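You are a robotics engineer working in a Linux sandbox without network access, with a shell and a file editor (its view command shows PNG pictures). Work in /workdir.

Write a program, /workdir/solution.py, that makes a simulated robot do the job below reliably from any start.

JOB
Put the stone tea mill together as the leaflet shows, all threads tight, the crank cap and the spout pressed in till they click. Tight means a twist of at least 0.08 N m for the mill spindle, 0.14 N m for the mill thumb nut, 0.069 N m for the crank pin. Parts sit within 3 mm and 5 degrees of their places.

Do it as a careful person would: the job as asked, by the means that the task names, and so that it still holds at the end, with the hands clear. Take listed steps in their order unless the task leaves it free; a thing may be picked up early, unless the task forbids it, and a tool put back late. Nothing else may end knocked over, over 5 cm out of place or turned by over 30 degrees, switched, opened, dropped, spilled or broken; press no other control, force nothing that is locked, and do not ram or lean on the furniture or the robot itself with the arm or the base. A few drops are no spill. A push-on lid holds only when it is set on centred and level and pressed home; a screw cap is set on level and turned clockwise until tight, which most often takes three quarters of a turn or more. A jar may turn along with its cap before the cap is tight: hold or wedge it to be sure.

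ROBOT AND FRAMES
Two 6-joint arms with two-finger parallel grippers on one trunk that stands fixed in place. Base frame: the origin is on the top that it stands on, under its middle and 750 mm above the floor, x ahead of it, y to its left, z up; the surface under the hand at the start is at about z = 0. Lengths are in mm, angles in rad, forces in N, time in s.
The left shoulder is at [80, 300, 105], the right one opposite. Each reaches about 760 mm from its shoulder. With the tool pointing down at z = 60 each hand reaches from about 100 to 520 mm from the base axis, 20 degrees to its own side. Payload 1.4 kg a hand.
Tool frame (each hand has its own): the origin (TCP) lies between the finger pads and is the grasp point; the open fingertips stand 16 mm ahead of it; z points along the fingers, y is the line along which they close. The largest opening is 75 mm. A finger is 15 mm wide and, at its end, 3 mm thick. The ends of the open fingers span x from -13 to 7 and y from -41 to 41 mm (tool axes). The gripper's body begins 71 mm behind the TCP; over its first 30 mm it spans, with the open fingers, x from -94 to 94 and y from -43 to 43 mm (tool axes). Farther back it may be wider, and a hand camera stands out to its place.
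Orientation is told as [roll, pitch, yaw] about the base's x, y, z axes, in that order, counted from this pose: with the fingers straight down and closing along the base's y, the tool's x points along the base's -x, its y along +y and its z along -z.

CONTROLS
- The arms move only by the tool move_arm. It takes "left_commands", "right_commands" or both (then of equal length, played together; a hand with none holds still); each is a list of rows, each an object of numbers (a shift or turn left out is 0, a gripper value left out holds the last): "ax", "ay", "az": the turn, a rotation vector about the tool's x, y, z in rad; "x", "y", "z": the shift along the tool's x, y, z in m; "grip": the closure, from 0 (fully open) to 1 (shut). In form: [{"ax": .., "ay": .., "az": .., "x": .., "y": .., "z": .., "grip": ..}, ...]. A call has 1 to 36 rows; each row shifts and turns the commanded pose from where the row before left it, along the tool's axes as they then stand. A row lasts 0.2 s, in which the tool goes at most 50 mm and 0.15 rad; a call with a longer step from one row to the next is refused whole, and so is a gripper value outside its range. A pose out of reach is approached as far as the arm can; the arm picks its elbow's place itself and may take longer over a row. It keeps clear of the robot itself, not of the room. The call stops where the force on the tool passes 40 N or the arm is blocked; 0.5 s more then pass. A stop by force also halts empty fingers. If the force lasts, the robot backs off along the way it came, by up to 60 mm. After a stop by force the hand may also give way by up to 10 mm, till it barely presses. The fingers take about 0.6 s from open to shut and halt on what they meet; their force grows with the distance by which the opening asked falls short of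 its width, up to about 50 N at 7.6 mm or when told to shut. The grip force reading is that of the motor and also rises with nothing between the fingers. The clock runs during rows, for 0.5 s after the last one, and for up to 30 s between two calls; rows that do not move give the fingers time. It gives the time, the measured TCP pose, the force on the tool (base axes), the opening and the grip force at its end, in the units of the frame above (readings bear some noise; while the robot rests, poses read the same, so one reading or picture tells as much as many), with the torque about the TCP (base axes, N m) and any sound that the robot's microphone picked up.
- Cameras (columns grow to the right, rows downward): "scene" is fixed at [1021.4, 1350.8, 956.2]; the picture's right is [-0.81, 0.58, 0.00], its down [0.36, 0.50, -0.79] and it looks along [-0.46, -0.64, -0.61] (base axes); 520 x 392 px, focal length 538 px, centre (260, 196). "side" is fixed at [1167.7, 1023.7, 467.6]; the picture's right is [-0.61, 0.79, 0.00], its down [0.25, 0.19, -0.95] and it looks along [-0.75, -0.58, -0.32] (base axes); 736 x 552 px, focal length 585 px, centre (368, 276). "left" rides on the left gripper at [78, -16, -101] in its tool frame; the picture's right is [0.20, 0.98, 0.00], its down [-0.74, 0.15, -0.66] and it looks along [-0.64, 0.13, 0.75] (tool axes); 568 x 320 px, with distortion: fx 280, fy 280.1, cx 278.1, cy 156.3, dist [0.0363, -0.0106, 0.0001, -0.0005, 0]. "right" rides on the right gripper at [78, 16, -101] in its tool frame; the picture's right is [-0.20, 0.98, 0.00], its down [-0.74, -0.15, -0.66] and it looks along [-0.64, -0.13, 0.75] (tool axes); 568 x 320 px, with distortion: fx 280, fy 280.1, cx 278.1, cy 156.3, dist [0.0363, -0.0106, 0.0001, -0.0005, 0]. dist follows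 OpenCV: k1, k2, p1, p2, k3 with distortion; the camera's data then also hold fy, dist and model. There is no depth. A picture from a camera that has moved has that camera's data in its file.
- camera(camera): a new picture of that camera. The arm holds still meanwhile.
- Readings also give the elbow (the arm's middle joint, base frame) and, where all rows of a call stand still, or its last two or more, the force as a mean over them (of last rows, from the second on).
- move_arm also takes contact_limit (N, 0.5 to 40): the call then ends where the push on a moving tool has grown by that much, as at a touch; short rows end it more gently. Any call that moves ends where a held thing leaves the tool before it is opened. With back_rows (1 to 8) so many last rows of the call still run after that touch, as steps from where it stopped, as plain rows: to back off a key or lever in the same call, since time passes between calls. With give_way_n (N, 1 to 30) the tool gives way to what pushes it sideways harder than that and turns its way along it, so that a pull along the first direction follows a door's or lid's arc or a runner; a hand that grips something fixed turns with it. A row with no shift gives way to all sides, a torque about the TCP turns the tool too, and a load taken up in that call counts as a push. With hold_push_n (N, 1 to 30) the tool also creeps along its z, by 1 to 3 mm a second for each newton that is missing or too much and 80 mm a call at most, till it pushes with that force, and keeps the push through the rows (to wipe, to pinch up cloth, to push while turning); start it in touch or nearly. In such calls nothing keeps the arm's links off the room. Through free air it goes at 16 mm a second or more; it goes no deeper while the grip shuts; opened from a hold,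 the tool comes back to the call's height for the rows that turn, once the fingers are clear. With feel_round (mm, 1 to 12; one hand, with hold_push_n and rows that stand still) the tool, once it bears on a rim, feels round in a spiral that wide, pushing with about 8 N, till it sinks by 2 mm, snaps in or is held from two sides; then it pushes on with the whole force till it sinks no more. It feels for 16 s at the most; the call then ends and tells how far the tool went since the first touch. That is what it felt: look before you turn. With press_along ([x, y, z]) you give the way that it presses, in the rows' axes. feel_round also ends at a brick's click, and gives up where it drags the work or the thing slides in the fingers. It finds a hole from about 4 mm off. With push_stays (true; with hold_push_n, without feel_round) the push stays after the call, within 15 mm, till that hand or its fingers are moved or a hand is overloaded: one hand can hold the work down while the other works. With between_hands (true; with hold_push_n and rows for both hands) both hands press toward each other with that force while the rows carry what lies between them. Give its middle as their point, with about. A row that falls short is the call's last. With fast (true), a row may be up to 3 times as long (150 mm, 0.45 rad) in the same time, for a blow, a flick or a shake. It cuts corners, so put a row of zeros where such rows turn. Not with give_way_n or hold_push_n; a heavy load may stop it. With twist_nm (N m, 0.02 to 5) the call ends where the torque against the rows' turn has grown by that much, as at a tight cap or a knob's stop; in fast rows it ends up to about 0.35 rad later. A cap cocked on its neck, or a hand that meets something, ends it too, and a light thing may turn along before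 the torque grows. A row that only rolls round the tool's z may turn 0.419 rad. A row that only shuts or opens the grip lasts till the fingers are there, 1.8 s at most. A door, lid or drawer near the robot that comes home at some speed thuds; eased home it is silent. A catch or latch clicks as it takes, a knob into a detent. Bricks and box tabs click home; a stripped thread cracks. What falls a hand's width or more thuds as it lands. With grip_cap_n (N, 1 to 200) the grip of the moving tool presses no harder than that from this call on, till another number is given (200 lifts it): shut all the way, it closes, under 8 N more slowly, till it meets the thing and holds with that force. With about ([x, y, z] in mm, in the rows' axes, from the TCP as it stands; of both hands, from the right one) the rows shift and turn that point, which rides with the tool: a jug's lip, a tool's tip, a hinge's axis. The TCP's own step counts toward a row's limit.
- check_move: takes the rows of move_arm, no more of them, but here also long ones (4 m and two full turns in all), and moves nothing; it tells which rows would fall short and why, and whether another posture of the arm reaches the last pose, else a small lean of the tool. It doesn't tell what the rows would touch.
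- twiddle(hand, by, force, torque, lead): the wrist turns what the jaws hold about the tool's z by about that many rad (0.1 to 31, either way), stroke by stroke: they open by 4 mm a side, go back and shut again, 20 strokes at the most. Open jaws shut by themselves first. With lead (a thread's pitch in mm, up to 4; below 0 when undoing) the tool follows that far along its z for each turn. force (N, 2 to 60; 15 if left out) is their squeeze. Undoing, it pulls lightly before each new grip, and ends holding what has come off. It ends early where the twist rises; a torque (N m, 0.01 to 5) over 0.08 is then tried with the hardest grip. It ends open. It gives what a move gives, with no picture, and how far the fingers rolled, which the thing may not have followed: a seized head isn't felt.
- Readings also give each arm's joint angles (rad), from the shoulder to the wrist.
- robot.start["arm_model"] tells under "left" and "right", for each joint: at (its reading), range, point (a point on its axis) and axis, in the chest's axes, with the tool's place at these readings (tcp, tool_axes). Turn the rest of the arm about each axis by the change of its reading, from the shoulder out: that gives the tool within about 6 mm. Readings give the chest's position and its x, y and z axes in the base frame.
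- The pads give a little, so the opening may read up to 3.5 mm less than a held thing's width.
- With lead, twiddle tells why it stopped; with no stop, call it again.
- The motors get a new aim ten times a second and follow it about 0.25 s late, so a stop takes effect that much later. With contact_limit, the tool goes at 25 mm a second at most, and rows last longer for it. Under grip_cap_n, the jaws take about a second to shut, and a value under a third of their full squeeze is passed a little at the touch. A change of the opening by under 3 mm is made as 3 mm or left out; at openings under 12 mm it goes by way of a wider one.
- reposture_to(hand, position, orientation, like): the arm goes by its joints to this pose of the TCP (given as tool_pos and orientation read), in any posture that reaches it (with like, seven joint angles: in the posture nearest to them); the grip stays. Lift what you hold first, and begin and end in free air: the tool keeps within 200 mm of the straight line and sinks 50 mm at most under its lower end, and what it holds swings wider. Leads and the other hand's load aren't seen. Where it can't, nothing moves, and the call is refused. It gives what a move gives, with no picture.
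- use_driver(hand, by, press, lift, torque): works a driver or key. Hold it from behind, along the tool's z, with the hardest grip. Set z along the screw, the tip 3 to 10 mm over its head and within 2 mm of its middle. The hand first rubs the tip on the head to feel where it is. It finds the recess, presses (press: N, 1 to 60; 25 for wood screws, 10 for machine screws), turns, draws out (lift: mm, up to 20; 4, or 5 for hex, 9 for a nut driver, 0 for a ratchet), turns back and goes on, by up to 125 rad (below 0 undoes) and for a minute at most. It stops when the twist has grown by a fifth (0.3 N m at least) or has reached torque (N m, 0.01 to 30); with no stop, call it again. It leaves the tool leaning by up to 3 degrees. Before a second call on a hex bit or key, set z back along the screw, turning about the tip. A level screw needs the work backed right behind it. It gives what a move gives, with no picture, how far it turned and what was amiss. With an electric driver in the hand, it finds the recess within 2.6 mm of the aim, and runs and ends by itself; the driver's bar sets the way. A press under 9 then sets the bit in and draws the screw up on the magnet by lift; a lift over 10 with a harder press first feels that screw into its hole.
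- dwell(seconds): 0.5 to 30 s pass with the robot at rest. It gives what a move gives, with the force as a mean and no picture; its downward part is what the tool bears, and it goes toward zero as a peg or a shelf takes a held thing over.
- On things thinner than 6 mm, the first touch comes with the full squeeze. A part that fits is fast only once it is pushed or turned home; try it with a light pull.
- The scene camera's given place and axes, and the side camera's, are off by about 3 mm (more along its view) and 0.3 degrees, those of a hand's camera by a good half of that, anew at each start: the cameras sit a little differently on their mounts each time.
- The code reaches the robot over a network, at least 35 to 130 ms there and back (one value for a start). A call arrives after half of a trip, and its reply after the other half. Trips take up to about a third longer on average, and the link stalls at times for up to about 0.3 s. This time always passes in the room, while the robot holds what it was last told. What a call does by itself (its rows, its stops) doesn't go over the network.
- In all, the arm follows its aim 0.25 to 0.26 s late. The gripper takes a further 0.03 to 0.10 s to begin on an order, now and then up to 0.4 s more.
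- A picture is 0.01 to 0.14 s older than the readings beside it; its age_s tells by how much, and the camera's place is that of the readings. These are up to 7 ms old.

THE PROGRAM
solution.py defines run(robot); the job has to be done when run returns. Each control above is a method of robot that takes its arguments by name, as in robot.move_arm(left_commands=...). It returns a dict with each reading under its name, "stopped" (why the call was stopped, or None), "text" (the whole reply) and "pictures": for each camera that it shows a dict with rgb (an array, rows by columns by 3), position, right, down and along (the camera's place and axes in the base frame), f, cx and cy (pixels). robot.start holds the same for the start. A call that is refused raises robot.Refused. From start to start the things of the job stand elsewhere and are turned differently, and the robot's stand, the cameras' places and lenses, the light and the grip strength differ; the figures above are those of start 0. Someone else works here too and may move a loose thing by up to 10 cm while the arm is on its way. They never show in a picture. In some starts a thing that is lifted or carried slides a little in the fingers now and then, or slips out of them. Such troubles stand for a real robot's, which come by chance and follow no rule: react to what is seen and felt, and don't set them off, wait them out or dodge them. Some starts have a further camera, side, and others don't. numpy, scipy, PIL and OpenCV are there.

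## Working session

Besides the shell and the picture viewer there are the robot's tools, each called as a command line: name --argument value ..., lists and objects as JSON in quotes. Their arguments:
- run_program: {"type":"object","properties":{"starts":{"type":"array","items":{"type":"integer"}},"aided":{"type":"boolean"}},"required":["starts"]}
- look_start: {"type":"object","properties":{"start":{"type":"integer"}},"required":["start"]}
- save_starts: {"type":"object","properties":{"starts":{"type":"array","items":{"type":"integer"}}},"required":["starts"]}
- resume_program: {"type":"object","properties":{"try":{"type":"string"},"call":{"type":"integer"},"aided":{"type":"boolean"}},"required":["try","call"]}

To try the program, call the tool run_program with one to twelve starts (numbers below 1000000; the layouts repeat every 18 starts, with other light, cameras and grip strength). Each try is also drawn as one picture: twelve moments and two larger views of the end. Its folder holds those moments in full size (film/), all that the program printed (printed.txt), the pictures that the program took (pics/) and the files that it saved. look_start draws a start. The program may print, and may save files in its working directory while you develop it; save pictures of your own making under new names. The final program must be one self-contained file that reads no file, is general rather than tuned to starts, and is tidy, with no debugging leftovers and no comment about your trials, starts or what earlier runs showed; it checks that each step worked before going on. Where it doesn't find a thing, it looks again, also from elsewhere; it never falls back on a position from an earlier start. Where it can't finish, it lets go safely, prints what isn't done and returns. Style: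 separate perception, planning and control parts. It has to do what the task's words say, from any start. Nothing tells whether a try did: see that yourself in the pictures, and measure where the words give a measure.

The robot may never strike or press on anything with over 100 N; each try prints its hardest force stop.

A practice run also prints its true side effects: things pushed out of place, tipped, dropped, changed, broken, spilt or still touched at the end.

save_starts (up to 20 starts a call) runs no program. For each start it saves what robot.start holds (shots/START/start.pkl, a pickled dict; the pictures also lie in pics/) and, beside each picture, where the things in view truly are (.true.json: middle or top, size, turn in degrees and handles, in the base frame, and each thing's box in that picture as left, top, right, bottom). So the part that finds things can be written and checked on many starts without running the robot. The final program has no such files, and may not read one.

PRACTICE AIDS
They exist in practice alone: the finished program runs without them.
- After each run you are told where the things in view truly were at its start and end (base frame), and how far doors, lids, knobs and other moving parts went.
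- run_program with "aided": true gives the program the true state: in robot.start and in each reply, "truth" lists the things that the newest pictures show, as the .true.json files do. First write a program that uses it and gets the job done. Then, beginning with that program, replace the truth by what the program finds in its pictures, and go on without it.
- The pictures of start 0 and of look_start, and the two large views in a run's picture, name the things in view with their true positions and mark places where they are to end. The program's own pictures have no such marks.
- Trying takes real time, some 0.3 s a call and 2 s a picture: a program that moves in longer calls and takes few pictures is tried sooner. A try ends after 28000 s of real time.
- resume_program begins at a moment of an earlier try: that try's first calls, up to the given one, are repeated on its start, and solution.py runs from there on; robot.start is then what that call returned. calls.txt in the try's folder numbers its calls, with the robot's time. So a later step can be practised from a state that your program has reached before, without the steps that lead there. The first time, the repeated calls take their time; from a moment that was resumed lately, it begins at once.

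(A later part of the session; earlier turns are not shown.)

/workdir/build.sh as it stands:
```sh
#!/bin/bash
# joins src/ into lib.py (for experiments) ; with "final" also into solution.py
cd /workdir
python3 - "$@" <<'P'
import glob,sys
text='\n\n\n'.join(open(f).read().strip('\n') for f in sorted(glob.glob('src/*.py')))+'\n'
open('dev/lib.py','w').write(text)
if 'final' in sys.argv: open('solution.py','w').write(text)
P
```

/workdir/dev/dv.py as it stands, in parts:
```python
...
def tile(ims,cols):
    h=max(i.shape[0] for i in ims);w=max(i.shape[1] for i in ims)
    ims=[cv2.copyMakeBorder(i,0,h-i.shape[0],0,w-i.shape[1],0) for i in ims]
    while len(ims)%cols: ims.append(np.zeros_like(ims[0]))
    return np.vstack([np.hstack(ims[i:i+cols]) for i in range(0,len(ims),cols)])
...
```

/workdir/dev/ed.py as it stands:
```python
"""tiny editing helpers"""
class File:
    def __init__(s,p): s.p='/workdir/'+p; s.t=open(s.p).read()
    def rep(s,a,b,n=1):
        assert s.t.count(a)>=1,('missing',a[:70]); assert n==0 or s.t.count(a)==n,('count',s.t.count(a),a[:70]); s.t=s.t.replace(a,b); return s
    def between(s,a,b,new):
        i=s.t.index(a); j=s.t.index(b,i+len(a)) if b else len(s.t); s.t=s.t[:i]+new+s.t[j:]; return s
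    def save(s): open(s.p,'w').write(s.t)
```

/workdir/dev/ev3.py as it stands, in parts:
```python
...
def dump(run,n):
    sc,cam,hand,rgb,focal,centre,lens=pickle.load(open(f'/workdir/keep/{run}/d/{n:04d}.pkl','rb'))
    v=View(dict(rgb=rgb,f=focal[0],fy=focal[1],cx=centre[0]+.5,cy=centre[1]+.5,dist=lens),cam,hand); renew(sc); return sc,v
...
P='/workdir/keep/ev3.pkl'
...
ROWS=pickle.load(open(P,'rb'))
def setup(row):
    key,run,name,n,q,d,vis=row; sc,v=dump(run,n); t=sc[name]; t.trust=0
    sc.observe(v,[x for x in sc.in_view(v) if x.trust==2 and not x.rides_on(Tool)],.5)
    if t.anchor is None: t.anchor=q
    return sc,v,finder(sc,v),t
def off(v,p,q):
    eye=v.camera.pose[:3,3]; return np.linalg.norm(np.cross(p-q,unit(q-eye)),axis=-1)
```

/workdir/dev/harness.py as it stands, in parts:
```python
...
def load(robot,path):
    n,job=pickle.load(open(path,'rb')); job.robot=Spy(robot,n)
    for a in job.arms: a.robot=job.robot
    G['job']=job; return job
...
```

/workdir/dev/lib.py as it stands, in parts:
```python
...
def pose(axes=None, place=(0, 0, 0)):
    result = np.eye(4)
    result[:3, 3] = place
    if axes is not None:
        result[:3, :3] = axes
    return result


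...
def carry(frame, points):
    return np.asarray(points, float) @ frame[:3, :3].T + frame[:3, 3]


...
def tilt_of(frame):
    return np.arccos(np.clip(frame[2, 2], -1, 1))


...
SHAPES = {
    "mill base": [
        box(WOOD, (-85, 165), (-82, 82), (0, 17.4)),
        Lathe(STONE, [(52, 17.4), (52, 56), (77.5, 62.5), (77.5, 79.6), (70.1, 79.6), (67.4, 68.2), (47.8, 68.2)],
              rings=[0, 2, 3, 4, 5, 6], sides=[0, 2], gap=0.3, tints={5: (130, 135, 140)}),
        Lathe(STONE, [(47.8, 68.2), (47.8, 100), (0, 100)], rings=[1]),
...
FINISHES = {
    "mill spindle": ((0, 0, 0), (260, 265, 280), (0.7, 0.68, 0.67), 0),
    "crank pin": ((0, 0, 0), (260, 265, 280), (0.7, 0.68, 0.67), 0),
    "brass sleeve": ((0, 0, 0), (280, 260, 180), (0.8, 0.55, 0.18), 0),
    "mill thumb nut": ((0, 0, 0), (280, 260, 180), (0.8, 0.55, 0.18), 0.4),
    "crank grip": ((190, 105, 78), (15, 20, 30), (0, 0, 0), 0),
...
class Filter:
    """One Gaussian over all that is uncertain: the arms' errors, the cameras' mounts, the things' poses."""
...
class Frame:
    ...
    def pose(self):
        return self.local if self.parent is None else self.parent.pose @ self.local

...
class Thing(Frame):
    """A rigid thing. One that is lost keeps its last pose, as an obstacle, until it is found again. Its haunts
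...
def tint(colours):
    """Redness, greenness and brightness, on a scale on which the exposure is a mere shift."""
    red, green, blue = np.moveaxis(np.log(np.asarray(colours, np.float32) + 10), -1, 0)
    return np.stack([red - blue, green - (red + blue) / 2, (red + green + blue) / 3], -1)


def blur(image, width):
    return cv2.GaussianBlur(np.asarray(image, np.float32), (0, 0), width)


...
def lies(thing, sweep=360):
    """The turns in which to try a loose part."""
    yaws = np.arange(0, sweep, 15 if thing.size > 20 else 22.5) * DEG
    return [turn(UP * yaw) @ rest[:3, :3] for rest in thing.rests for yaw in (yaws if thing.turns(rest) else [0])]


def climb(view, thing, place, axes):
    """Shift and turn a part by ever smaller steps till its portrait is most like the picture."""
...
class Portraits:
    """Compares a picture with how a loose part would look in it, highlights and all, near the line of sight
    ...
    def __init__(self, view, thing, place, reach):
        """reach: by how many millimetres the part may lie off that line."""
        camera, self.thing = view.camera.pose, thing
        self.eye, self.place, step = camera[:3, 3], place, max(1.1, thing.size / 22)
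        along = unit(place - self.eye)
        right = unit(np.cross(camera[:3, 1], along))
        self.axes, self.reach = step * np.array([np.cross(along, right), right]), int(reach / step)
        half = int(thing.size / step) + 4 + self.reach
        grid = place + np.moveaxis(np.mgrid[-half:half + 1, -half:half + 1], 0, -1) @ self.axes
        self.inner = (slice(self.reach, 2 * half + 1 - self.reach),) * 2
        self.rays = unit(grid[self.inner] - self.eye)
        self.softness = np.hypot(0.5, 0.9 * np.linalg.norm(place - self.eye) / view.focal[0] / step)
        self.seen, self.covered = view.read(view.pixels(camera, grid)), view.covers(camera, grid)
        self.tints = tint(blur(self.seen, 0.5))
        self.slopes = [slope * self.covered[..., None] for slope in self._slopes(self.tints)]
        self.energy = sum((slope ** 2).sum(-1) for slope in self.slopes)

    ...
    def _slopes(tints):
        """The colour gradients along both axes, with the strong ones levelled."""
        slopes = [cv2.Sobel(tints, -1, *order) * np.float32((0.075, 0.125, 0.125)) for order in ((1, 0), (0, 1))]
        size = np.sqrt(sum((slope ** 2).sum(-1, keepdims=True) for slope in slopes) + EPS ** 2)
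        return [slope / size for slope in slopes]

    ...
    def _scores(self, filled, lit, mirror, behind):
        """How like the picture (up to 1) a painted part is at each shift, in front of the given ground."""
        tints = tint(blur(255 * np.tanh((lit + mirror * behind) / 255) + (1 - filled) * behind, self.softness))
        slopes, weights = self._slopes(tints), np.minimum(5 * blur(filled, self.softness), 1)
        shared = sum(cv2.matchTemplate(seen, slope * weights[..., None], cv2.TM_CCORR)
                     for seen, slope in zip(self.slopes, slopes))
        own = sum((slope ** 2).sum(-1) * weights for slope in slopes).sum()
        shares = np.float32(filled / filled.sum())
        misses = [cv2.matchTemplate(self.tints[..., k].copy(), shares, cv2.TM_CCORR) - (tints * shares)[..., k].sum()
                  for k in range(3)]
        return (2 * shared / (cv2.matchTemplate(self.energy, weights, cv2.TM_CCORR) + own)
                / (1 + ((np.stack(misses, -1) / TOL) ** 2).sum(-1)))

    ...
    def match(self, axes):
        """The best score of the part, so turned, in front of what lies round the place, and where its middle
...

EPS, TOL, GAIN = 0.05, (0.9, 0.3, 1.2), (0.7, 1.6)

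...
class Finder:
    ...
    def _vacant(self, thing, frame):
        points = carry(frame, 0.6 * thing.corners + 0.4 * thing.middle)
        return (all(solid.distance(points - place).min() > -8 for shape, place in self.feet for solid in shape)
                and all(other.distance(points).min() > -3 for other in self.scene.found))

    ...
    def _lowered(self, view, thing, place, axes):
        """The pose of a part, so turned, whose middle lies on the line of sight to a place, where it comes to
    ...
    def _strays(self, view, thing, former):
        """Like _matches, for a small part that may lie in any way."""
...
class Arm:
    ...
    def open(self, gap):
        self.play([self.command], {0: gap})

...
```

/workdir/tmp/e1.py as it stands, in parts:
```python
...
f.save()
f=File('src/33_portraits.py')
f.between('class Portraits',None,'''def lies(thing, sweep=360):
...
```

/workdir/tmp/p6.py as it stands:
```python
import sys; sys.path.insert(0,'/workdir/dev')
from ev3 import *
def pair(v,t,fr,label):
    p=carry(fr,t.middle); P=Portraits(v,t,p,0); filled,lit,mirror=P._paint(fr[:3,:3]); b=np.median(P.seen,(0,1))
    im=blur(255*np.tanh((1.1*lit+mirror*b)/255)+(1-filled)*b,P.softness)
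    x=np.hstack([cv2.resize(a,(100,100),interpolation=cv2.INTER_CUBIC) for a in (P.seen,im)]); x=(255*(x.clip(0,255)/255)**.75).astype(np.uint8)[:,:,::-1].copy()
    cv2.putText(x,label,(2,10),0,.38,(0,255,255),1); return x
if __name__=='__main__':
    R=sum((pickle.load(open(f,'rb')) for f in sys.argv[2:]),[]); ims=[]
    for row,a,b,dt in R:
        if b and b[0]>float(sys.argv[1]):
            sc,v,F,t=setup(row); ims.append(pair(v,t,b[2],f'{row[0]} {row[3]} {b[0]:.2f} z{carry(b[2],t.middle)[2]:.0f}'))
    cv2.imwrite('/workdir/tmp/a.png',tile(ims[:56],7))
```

View /workdir/tmp/a.png

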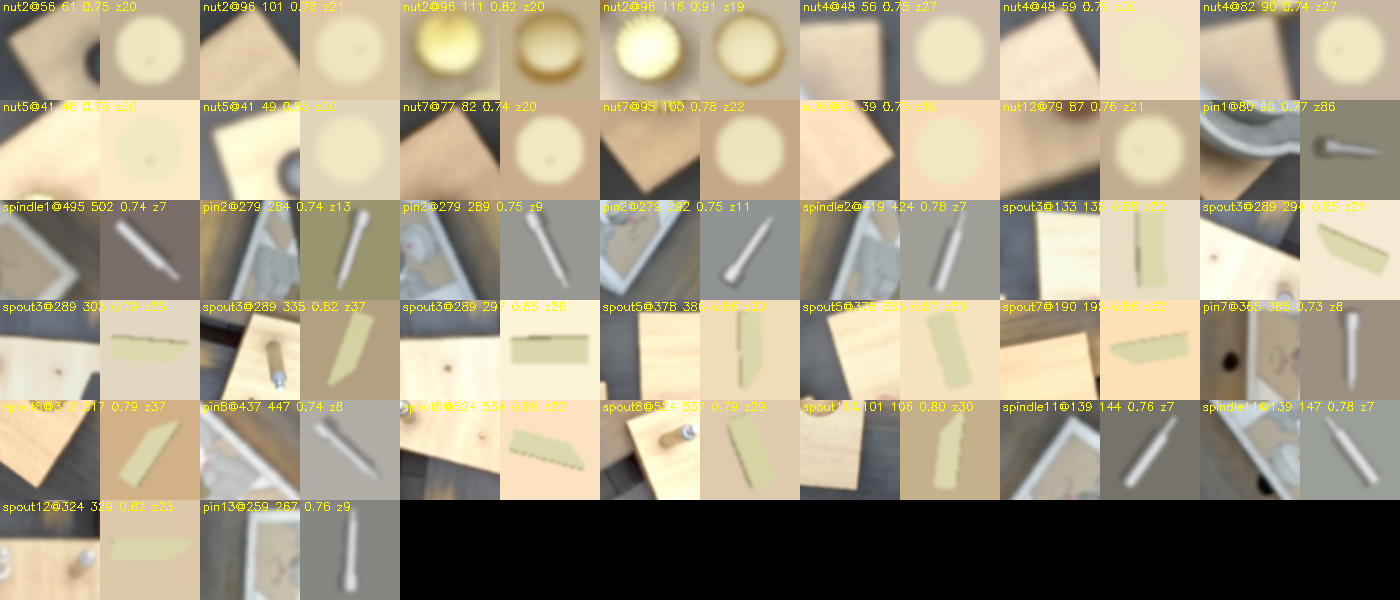

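```bash
cd /workdir; cat > tmp/p7.py <<'E'
import sys; sys.path.insert(0,'/workdir/dev'); sys.path.insert(0,'/workdir/tmp')
from p6 import *
def job(row):
    sc,v,F,t=setup(row); P=Portraits(v,t,row[4],12); c=sorted(((*P.match(a),a) for a in lies(t)),key=lambda o:-o[0])[:3]
    s,p,a=max((climb(v,t,p,a) for _,p,a in c),key=lambda o:o[0]); fr=F._lowered(v,t,p,a)
    why='none' if fr is None else 'vac' if not F._vacant(t,fr) else ''
    return pair(v,t,pose(a,p-a@t.middle),f'{row[0]} {row[3]} {s:.2f} t{tilt_of(pose(a))/DEG:.0f} {why}')
if __name__=='__main__':
    rows=[r for r in ROWS if r[6] and re.match(sys.argv[1],r[0])]
    with Pool(2) as Q: ims=Q.map(job,rows,1)
    cv2.imwrite('/workdir/tmp/a.png',tile(ims,7))
E
OMP_NUM_THREADS=1 python3 tmp/p7.py 'hopper|pin12|spout3@289|nut0|sleeve13|sleeve1@|spindle|spout8|spout11'
```

```text
(no output)
```

View /workdir/tmp/a.png

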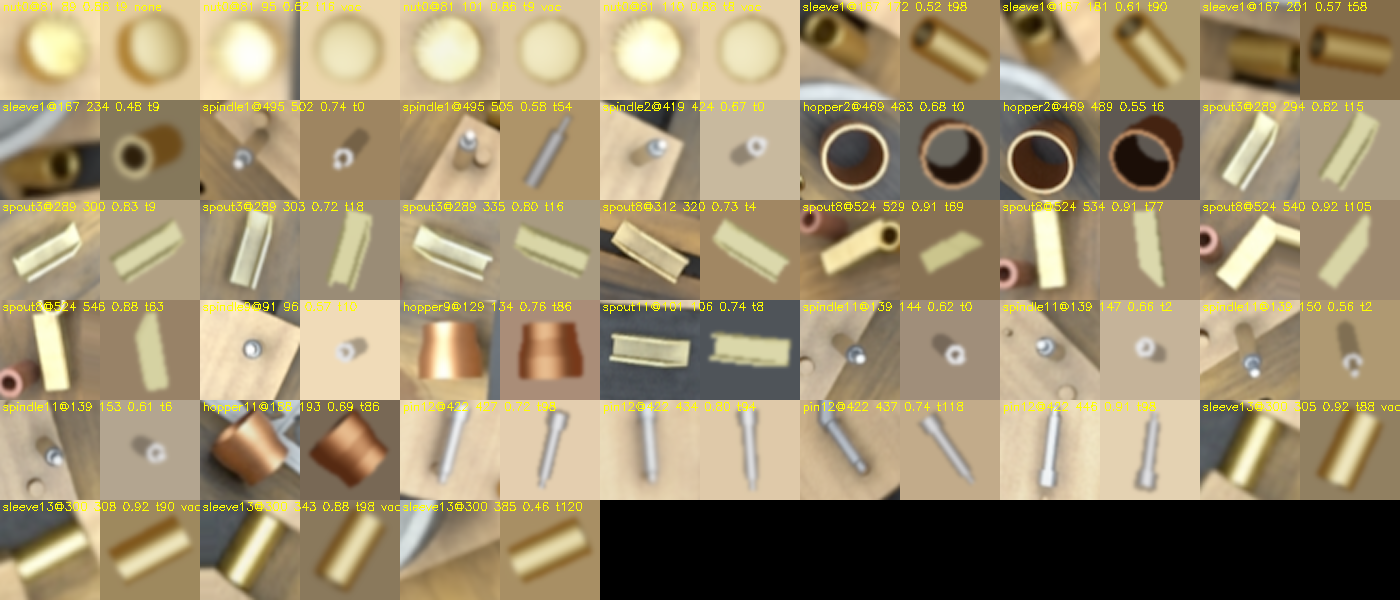

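```bash
cd /workdir; python3 - <<'E'
import sys; sys.path.insert(0,'/workdir/dev')
from ed import File
f=File('src/33_portraits.py')
f.between("        slopes, weights = self._slopes(tints), np.minimum","        shares = np.float32",'''        soft = blur(filled, self.softness)
        slopes, weights = self._slopes(tints), np.minimum(K['wide'] * soft, 1)
        energy = sum((slope ** 2).sum(-1) for slope in slopes)
        if K['white']:
            along = np.array([[(a * b).sum(-1) for a in slopes] for b in slopes])
            M = (along * weights).sum((2, 3)); M = np.linalg.inv(M / np.trace(M) + K['white'] * np.eye(2))
            boost = (np.einsum('ij,ijyx->yx', M, along) + 0.02 * np.linalg.eigvalsh(M)[0]) / (energy + 0.02)
            weights = np.float32(weights * boost)
        shared = sum(cv2.matchTemplate(seen, slope * weights[..., None], cv2.TM_CCORR)
                     for seen, slope in zip(self.slopes, slopes))
        own = (np.maximum(energy, K['floor'] * 4 * soft * (1 - soft)) * weights).sum()
        if K['null'] and np.ndim(behind) == 3:
            plain = self._slopes(tint(behind))
            shared -= K['null'] * np.maximum(sum(cv2.matchTemplate(seen, slope * weights[..., None], cv2.TM_CCORR)
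                     for seen, slope in zip(self.slopes, plain)), 0)
''')
f.rep("EPS ** 2","K['eps'] ** 2").rep("/ TOL)","/ (K['t0'], K['t1'], K['t2']))").rep("*GAIN)","K['g0'], K['g1'])").rep("0.9 * np.linalg.norm(place","K['soft'] * np.linalg.norm(place")
f.rep("EPS, TOL, GAIN = 0.05, (0.9, 0.3, 1.2), (0.7, 1.6)","K = dict(eps=0.05, t0=0.9, t1=0.3, t2=1.2, g0=0.7, g1=1.6, wide=5, white=0, floor=0, null=0, soft=0.9)")
f.save()
E
./build.sh
cat > tmp/p8.py <<'E'
"""candidate sets for tuning"""
import sys; sys.path.insert(0,'/workdir/dev')
from ev3 import *
def job(row):
    sc,v,F,t=setup(row); out=[]
    if row[6]:
        P=Portraits(v,t,row[4],12); c=sorted(((*P.match(a),a) for a in lies(t)),key=lambda o:-o[0])[:3]
        s,p,a=max((climb(v,t,p,a) for _,p,a in c),key=lambda o:o[0]); out.append((True,p,a))
    if row[2]=='crank cap': out+=[(False,carry(fr,t.middle),fr[:3,:3]) for s,fr,c in F._strays(v,t,None) if off(v,carry(fr,t.middle),row[4])>14]
    return out
if __name__=='__main__':
    R=sum((pickle.load(open(f,'rb')) for f in ('tmp/p5a.pkl','tmp/p5b.pkl')),[]); old={(r[0][0],r[0][3]):r for r in R}
    rows=[r for r in ROWS if (r[0],r[3]) not in {('spout13@496',501),('spout13@496',504),('sleeve13@300',385),('nut2@96',111),('nut2@96',116)} and not re.match('sleeve1@|cap4',r[0])]
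    with Pool(2) as Q: C=Q.map(job,rows,1)
    for r,c in zip(rows,C):
        b=old.get((r[0],r[3]),[0,0,None])[2]
        if b: c.append((False,carry(b[2],Thing(Filter(),r[2],SHAPES[r[2]]).middle),b[2][:3,:3]))
    pickle.dump(list(zip(rows,C)),open('tmp/p8.pkl','wb'))
E
time OMP_NUM_THREADS=1 python3 tmp/p8.py
cat > tmp/p9.py <<'E'
import sys; sys.path.insert(0,'/workdir/dev')
from ev3 import *
import lib
D=[]
for row,C in pickle.load(open('tmp/p8.pkl','rb')):
    sc,v,F,t=setup(row); v.clear; v._gradients={}
    D+=[(row,v,t,*c) for c in C if not(c[0] and c[2][2,2]>.8 and not re.match('cap|nut',row[0]))]
def ev(k):
    old=dict(K); K.update(k); S=np.array([Portraits(v,t,p,3).match(a)[0] for row,v,t,ok,p,a in D]); K.update(old); return S
OK=np.array([d[3] for d in D]); PART=np.array([re.match('[a-z]+',d[0][0])[0] for d in D])
def merit(S):
    sc=S[OK].mean()-S[~OK].mean(); return np.mean(1/(1+np.exp((S[OK][:,None]-S[~OK])/(.15*sc))))
def show(k,S): print(k,'loss %.4f'%merit(S),' '.join('%s %s/%.0f'%(p,'-'.join('%.0f'%x for x in 100*np.percentile(S[OK&(PART==p)],[10,50])),100*S[~OK&(PART==p)].max()) for p in 'cap nut sleeve grip pin spout hopper'.split()),flush=True)
if __name__=='__main__':
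    ks=eval(sys.argv[1])
    with Pool(2) as Q:
        for k,S in zip(ks,Q.imap(ev,ks)): show(k,S)
E
time OMP_NUM_THREADS=1 python3 tmp/p9.py "[{},dict(floor=.5),dict(floor=1),dict(null=.3),dict(null=.6),dict(white=.15),dict(white=.4),dict(eps=.025),dict(eps=.09),dict(t0=.5),dict(t1=.12),dict(t2=.7),dict(g0=1,g1=1.25),dict(g0=1.1,g1=1.1),dict(wide=2),dict(wide=20),dict(soft=.6),dict(soft=1.2)]"
```

```text
{} loss 0.0992 cap 81-88/88 nut 80-86/85 sleeve 83-85/69 grip 93-93/64 pin 75-89/90 spout 89-91/90 hopper 70-73/53
{'floor': 0.5} loss 0.0823 cap 80-87/85 nut 79-86/82 sleeve 83-85/69 grip 93-93/64 pin 75-89/88 spout 89-91/84 hopper 70-73/53
{'floor': 1} loss 0.0713 cap 76-84/83 nut 77-82/76 sleeve 81-84/68 grip 91-93/63 pin 73-87/83 spout 89-90/77 hopper 70-72/53
{'null': 0.3} loss 0.0482 cap 80-88/79 nut 78-84/74 sleeve 76-79/57 grip 91-92/56 pin 75-89/75 spout 86-88/85 hopper 64-67/41
{'null': 0.6} loss 0.0390 cap 74-85/76 nut 76-81/65 sleeve 69-72/54 grip 88-92/51 pin 74-89/68 spout 83-85/80 hopper 59-62/30
{'white': 0.15} loss 0.0870 cap 82-88/88 nut 80-86/85 sleeve 81-83/66 grip 93-93/64 pin 68-86/85 spout 88-90/90 hopper 69-72/48
{'white': 0.4} loss 0.0907 cap 82-88/88 nut 80-86/85 sleeve 81-84/68 grip 93-93/64 pin 71-88/87 spout 88-91/90 hopper 69-72/50
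{'eps': 0.025} loss 0.0773 cap 78-86/88 nut 79-86/81 sleeve 83-85/67 grip 93-93/62 pin 74-89/87 spout 85-88/82 hopper 70-73/52
{'eps': 0.09} loss 0.1239 cap 82-90/88 nut 80-87/87 sleeve 82-85/71 grip 93-93/66 pin 76-90/91 spout 91-93/93 hopper 67-70/52
{'t0': 0.5} loss 0.0985 cap 80-87/88 nut 79-86/85 sleeve 82-85/65 grip 91-93/63 pin 75-89/90 spout 88-90/89 hopper 68-68/48
{'t1': 0.12} loss 0.1050 cap 81-88/88 nut 73-82/85 sleeve 78-81/64 grip 90-93/49 pin 75-89/89 spout 88-91/86 hopper 67-70/48
{'t2': 0.7} loss 0.0975 cap 81-88/88 nut 80-86/85 sleeve 82-85/69 grip 92-93/64 pin 75-89/89 spout 88-90/90 hopper 68-70/53
{'g0': 1, 'g1': 1.25} loss 0.1162 cap 80-88/87 nut 74-84/86 sleeve 82-84/69 grip 93-93/61 pin 76-82/89 spout 87-87/84 hopper 67-67/53
{'g0': 1.1, 'g1': 1.1} loss 0.1436 cap 77-87/88 nut 64-81/86 sleeve 79-84/69 grip 91-92/57 pin 74-79/89 spout 82-84/82 hopper 63-63/54
{'wide': 2} loss 0.1014 cap 83-89/88 nut 79-86/85 sleeve 84-87/71 grip 93-93/66 pin 76-91/91 spout 89-91/90 hopper 69-73/53
{'wide': 20} loss 0.0964 cap 80-87/87 nut 81-87/82 sleeve 82-83/69 grip 92-93/62 pin 76-88/87 spout 89-91/90 hopper 70-72/54
{'soft': 0.6} loss 0.0850 cap 80-86/87 nut 74-83/83 sleeve 80-83/67 grip 93-93/62 pin 70-87/83 spout 89-91/88 hopper 69-72/52
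{'soft': 1.2} loss 0.1181 cap 79-88/86 nut 81-87/84 sleeve 82-85/72 grip 90-91/65 pin 78-90/91 spout 88-90/90 hopper 70-73/54
real	3m24.603s
user	6m39.056s
sys	0m0.491s

real	0m51.979s
user	1m10.355s
sys	0m0.626s
```

```bash
cd /workdir; sed -i 's/^K = dict.*/K = dict(eps=0.035, t0=0.7, t1=0.3, t2=1.0, g0=0.7, g1=1.6, wide=8, white=0, floor=0.6, null=0.45, soft=0.8)/' src/33_portraits.py; ./build.sh
OMP_NUM_THREADS=1 python3 tmp/p9.py "[{},dict(floor=0),dict(floor=1),dict(null=.3),dict(null=.7),dict(white=.2),dict(eps=.02),dict(eps=.05),dict(g0=.6,g1=2.2),dict(g0=.9,g1=2.2),dict(soft=.6),dict(soft=1.),dict(t0=.35),dict(t2=.5)]"
cat > tmp/p10.py <<'E'
import sys; sys.path.insert(0,'/workdir/dev'); sys.path.insert(0,'/workdir/tmp')
from p9 import *
def tune(part):
    name=FULL[part]; P=[(Portraits(v,t,p,3),a) for row,v,t,ok,p,a in D if ok and row[2]==name]
    m,g,r,d=FINISHES[name]; x=np.r_[m,g,r,d].astype(float)
    def f(x): FINISHES[name]=(x[:3],x[3:6],x[6:9],x[9]); return np.mean([p.match(a)[0] for p,a in P])
    top=first=f(x); masks=[np.isin(range(10),k) for k in ([0,1,2],[3,4,5],[6,7,8],[0],[2],[3],[5],[6],[8],[9])]
    for step in (1.3,1.3,1.12,1.12):
        for mk in masks:
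            for s in (step,1/step):
                y=np.where(mk,x*s,x)
                if (y!=x).any():
                    v=f(y)
                    if v>top+.001: top,x=v,y; break
    return part,len(P),round(first,3),round(top,3),x.round(2).tolist()
with Pool(2) as Q:
    for r in Q.imap(tune,'cap nut sleeve grip pin spout hopper'.split()): print(r)
E
OMP_NUM_THREADS=1 python3 tmp/p10.py
```

```text
{} loss 0.0346 cap 72-84/74 nut 74-81/62 sleeve 71-74/50 grip 90-92/52 pin 72-88/67 spout 82-84/76 hopper 61-62/33
{'floor': 0} loss 0.0376 cap 73-84/75 nut 75-81/66 sleeve 71-74/50 grip 90-92/52 pin 72-88/67 spout 82-84/78 hopper 61-62/33
{'floor': 1} loss 0.0315 cap 70-82/70 nut 71-79/60 sleeve 71-74/50 grip 89-92/51 pin 71-87/65 spout 82-84/75 hopper 61-62/33
{'null': 0.3} loss 0.0383 cap 75-85/75 nut 75-82/68 sleeve 75-77/53 grip 91-92/53 pin 72-88/73 spout 84-86/76 hopper 63-65/39
{'null': 0.7} loss 0.0344 cap 68-83/73 nut 71-77/57 sleeve 66-69/50 grip 88-92/49 pin 70-87/66 spout 79-83/76 hopper 56-57/23
{'white': 0.2} loss 0.0344 cap 73-84/74 nut 74-81/62 sleeve 70-73/49 grip 90-91/52 pin 66-85/63 spout 81-84/75 hopper 61-62/29
{'eps': 0.02} loss 0.0317 cap 69-82/73 nut 73-79/59 sleeve 70-73/52 grip 90-92/51 pin 70-87/67 spout 79-82/73 hopper 61-62/31
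{'eps': 0.05} loss 0.0365 cap 74-84/73 nut 74-81/65 sleeve 72-75/53 grip 89-92/51 pin 73-88/67 spout 84-86/79 hopper 60-62/34
{'g0': 0.6, 'g1': 2.2} loss 0.0332 cap 72-83/75 nut 75-81/62 sleeve 71-74/50 grip 90-92/52 pin 72-88/67 spout 81-84/76 hopper 61-65/33
{'g0': 0.9, 'g1': 2.2} loss 0.0336 cap 72-83/75 nut 75-81/62 sleeve 71-74/49 grip 90-92/52 pin 72-88/67 spout 81-84/76 hopper 61-65/33
{'soft': 0.6} loss 0.0365 cap 72-82/75 nut 70-79/61 sleeve 70-73/49 grip 90-92/49 pin 68-86/64 spout 82-84/75 hopper 60-61/32
{'soft': 1.0} loss 0.0335 cap 74-84/72 nut 76-81/61 sleeve 71-74/52 grip 88-90/53 pin 73-88/67 spout 82-84/77 hopper 61-63/34
{'t0': 0.35} loss 0.0397 cap 71-82/72 nut 70-79/62 sleeve 70-73/49 grip 88-89/51 pin 72-87/67 spout 79-84/75 hopper 51-54/26
{'t2': 0.5} loss 0.0360 cap 72-83/72 nut 73-80/62 sleeve 71-74/49 grip 89-92/51 pin 72-87/67 spout 81-82/76 hopper 56-56/32
('cap', 31, np.float64(0.829), np.float64(0.839), [31.2, 31.2, 36.4, 45.33, 55.38, 63.08, 0.15, 0.15, 0.15, 0.4])
('nut', 32, np.float64(0.791), np.float64(0.798), [0.0, 0.0, 0.0, 280.0, 291.2, 201.6, 0.9, 0.62, 0.2, 0.4])
('sleeve', 7, np.float64(0.742), np.float64(0.748), [0.0, 0.0, 0.0, 192.31, 232.14, 160.71, 0.9, 0.62, 0.2, 0.0])
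('grip', 3, np.float64(0.912), np.float64(0.912), [190.0, 105.0, 78.0, 15.0, 20.0, 30.0, 0.0, 0.0, 0.0, 0.0])
('pin', 12, np.float64(0.828), np.float64(0.85), [0.0, 0.0, 0.0, 200.0, 203.85, 215.38, 0.91, 0.88, 0.87, 0.0])
('spout', 4, np.float64(0.852), np.float64(0.857), [313.6, 263.2, 145.6, 20.0, 25.0, 30.0, 0.0, 0.0, 0.0, 0.0])
('hopper', 2, np.float64(0.62), np.float64(0.68), [0.0, 0.0, 0.0, 278.57, 253.5, 169.0, 0.95, 0.44, 0.21, 0.0])
```

```bash
cd /workdir && wc -l src/*.py && cat build.sh && cat src/33_portraits.py
```

```text
    58 src/00_head.py
   221 src/10_geometry.py
   159 src/20_models.py
    59 src/25_kinematics.py
   570 src/30_perception.py
   136 src/33_portraits.py
   268 src/35_finding.py
   519 src/40_planning.py
   185 src/50_control.py
   600 src/60_job.py
  2775 total
#!/bin/bash
# joins src/ into lib.py (for experiments) ; with "final" also into solution.py
cd /workdir
python3 - "$@" <<'P'
import glob,sys
text='\n\n\n'.join(open(f).read().strip('\n') for f in sorted(glob.glob('src/*.py')))+'\n'
open('dev/lib.py','w').write(text)
if 'final' in sys.argv: open('solution.py','w').write(text)
P
def tint(colours):
    """Redness, greenness and brightness, on a scale on which the exposure is a mere shift."""
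    red, green, blue = np.moveaxis(np.log(np.asarray(colours, np.float32) + 10), -1, 0)
    return np.stack([red - blue, green - (red + blue) / 2, (red + green + blue) / 3], -1)


def blur(image, width):
    return cv2.GaussianBlur(np.asarray(image, np.float32), (0, 0), width)


def lighting(shape, frame, eye, rays, dome):
    """For each ray: whether it meets the shape, and how much diffuse light, mirrored sky and mirrored ground
    comes back along it."""
    eye, rays, up = carry(inverse(frame), eye), rays @ frame[:3, :3], frame[2, :3]
    reach, lights = np.full(len(rays), np.inf), np.zeros((len(rays), 5))
    for solid in shape:
        t, faces = solid.hit(eye, rays)
        met = np.flatnonzero(t < reach)
        points = eye + t[met, None] * rays[met]
        normals = solid.normals(points, faces[met])
        normals = unit(normals + dome * (normals[:, 2:] > 0.9) * (points - solid.middle) / solid.size)
        rise = (rays[met] - 2 * (rays[met] * normals).sum(1)[:, None] * normals) @ up
        shares = np.c_[0.5 + 0.5 * normals @ up, np.maximum(rise, 0) ** 2, (0.1 - rise) / 0.5]
        shade = np.where(solid.hollow[faces[met]], 0.3, 1)[:, None]
        reach[met], lights[met] = t[met], np.c_[np.ones(len(met)), shade, shares.clip(0, 1)]
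    return lights


def lies(thing, sweep=360):
    """The turns in which to try a loose part."""
    yaws = np.arange(0, sweep, 15 if thing.size > 20 else 22.5) * DEG
    return [turn(UP * yaw) @ rest[:3, :3] for rest in thing.rests for yaw in (yaws if thing.turns(rest) else [0])]


def climb(view, thing, place, axes):
    """Shift and turn a part by ever smaller steps till its portrait is most like the picture."""
    ways = np.kron(np.eye(3)[:3 if thing.name in TURNED else 2], [[1], [-1]])
    for step in np.array([16, 8, 4, 2]) * DEG:
        portraits = Portraits(view, thing, place, 3.5)
        score, place = portraits.match(axes)
        for way in [*ways, *ways]:
            other, middle = portraits.match(axes @ turn(step * way))
            if other > score + 0.002:
                score, place, axes = other, middle, axes @ turn(step * way)
    return score, place, axes


class Portraits:
    """Compares a picture with how a loose part would look in it, highlights and all, near the line of sight
    to a place. Both are taken on a grid that faces the camera."""

    def __init__(self, view, thing, place, reach):
        """reach: by how many millimetres the part may lie off that line."""
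        camera, self.thing = view.camera.pose, thing
        self.eye, self.place, step = camera[:3, 3], place, max(1.1, thing.size / 22)
        along = unit(place - self.eye)
        right = unit(np.cross(camera[:3, 1], along))
        self.axes, self.reach = step * np.array([np.cross(along, right), right]), int(reach / step)
        half = int(thing.size / step) + 4 + self.reach
        grid = place + np.moveaxis(np.mgrid[-half:half + 1, -half:half + 1], 0, -1) @ self.axes
        self.inner = (slice(self.reach, 2 * half + 1 - self.reach),) * 2
        self.rays = unit(grid[self.inner] - self.eye)
        self.softness = np.hypot(0.5, K['soft'] * np.linalg.norm(place - self.eye) / view.focal[0] / step)
        self.seen, self.covered = view.read(view.pixels(camera, grid)), view.covers(camera, grid)
        self.tints = tint(blur(self.seen, 0.5))
        self.slopes = [slope * self.covered[..., None] for slope in self._slopes(self.tints)]
        self.energy = sum((slope ** 2).sum(-1) for slope in self.slopes)

    @staticmethod
    def _slopes(tints):
        """The colour gradients along both axes, with the strong ones levelled."""
        slopes = [cv2.Sobel(tints, -1, *order) * np.float32((0.075, 0.125, 0.125)) for order in ((1, 0), (0, 1))]
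        size = np.sqrt(sum((slope ** 2).sum(-1, keepdims=True) for slope in slopes) + K['eps'] ** 2)
        return [slope / size for slope in slopes]

    def _paint(self, axes):
        """The part, so turned: the share of each pixel that it fills, its own light and the share in which it
        mirrors the ground."""
        *colours, dome = FINISHES[self.thing.name]
        matte, gloss, mirror = np.array(colours, float)
        frame = pose(axes, self.place - axes @ self.thing.middle)
        lights = lighting(self.thing.shape, frame, self.eye, self.rays.reshape(-1, 3), dome)
        filled, shade, diffuse, sky, ground = np.split(lights.reshape(*self.rays.shape[:2], 5), 5, -1)
        return filled, shade * (diffuse * matte + sky * gloss + (1 - ground) * 130 * mirror), shade * ground * mirror

    def _scores(self, filled, lit, mirror, behind):
        """How like the picture (up to 1) a painted part is at each shift, in front of the given ground."""
        tints = tint(blur(255 * np.tanh((lit + mirror * behind) / 255) + (1 - filled) * behind, self.softness))
        soft = blur(filled, self.softness)
        slopes, weights = self._slopes(tints), np.minimum(K['wide'] * soft, 1)
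        energy = sum((slope ** 2).sum(-1) for slope in slopes)
        if K['white']:
            along = np.array([[(a * b).sum(-1) for a in slopes] for b in slopes])
            M = (along * weights).sum((2, 3)); M = np.linalg.inv(M / np.trace(M) + K['white'] * np.eye(2))
            boost = (np.einsum('ij,ijyx->yx', M, along) + 0.02 * np.linalg.eigvalsh(M)[0]) / (energy + 0.02)
            weights = np.float32(weights * boost)
        shared = sum(cv2.matchTemplate(seen, slope * weights[..., None], cv2.TM_CCORR)
                     for seen, slope in zip(self.slopes, slopes))
        own = (np.maximum(energy, K['floor'] * 4 * soft * (1 - soft)) * weights).sum()
        if K['null'] and np.ndim(behind) == 3:
            plain = self._slopes(tint(behind))
            shared -= K['null'] * np.maximum(sum(cv2.matchTemplate(seen, slope * weights[..., None], cv2.TM_CCORR)
                     for seen, slope in zip(self.slopes, plain)), 0)
        shares = np.float32(filled / filled.sum())
        misses = [cv2.matchTemplate(self.tints[..., k].copy(), shares, cv2.TM_CCORR) - (tints * shares)[..., k].sum()
                  for k in range(3)]
        return (2 * shared / (cv2.matchTemplate(self.energy, weights, cv2.TM_CCORR) + own)
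                / (1 + ((np.stack(misses, -1) / (K['t0'], K['t1'], K['t2'])) ** 2).sum(-1)))

    def _place(self, cell):
        return self.place + (np.array(cell) - self.reach) @ self.axes

    def sightings(self):
        """The likeliest places of the part, each with its score and turn."""
        turns, grounds = lies(self.thing, 180), np.percentile(self.seen[self.covered], (20, 80), axis=0)
        scores = np.array([np.max([self._scores(*layers, ground) for ground in grounds], 0)
                           for layers in map(self._paint, turns)], np.float32)
        best = scores.max(0)
        peaks = np.argwhere((best == cv2.dilate(best, np.ones((11, 11)))) & (best > 0.35))
        return [(best[y, x], self._place((y, x)), turns[scores[:, y, x].argmax()]) for y, x in peaks]

    def match(self, axes):
        """The best score of the part, so turned, in front of what lies round the place, and where its middle
        is then."""
        (filled, lit, mirror), seen = self._paint(axes), self.seen[self.inner]
        outside = (blur(filled, 1.5) < 0.05) * self.covered[self.inner] + 1e-4
        behind = blur(seen * outside[..., None], 3) / blur(outside, 3)[..., None]
        gain = np.clip((filled * 255 * np.arctanh(seen / 260) - mirror * behind).sum() / (lit.sum() + 1), K['g0'], K['g1'])
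        scores = self._scores(filled, gain * lit, mirror, behind)
        cells = np.indices(scores.shape)
        near = np.abs(cells.T - np.unravel_index(scores.argmax(), scores.shape)).max(-1).T < 2
        peak = np.maximum(scores - scores.max() + 0.08, 0) * near
        return scores.max(), self._place((cells * peak).sum((1, 2)) / peak.sum())


K = dict(eps=0.035, t0=0.7, t1=0.3, t2=1.0, g0=0.7, g1=1.6, wide=8, white=0, floor=0.6, null=0.45, soft=0.8)
```

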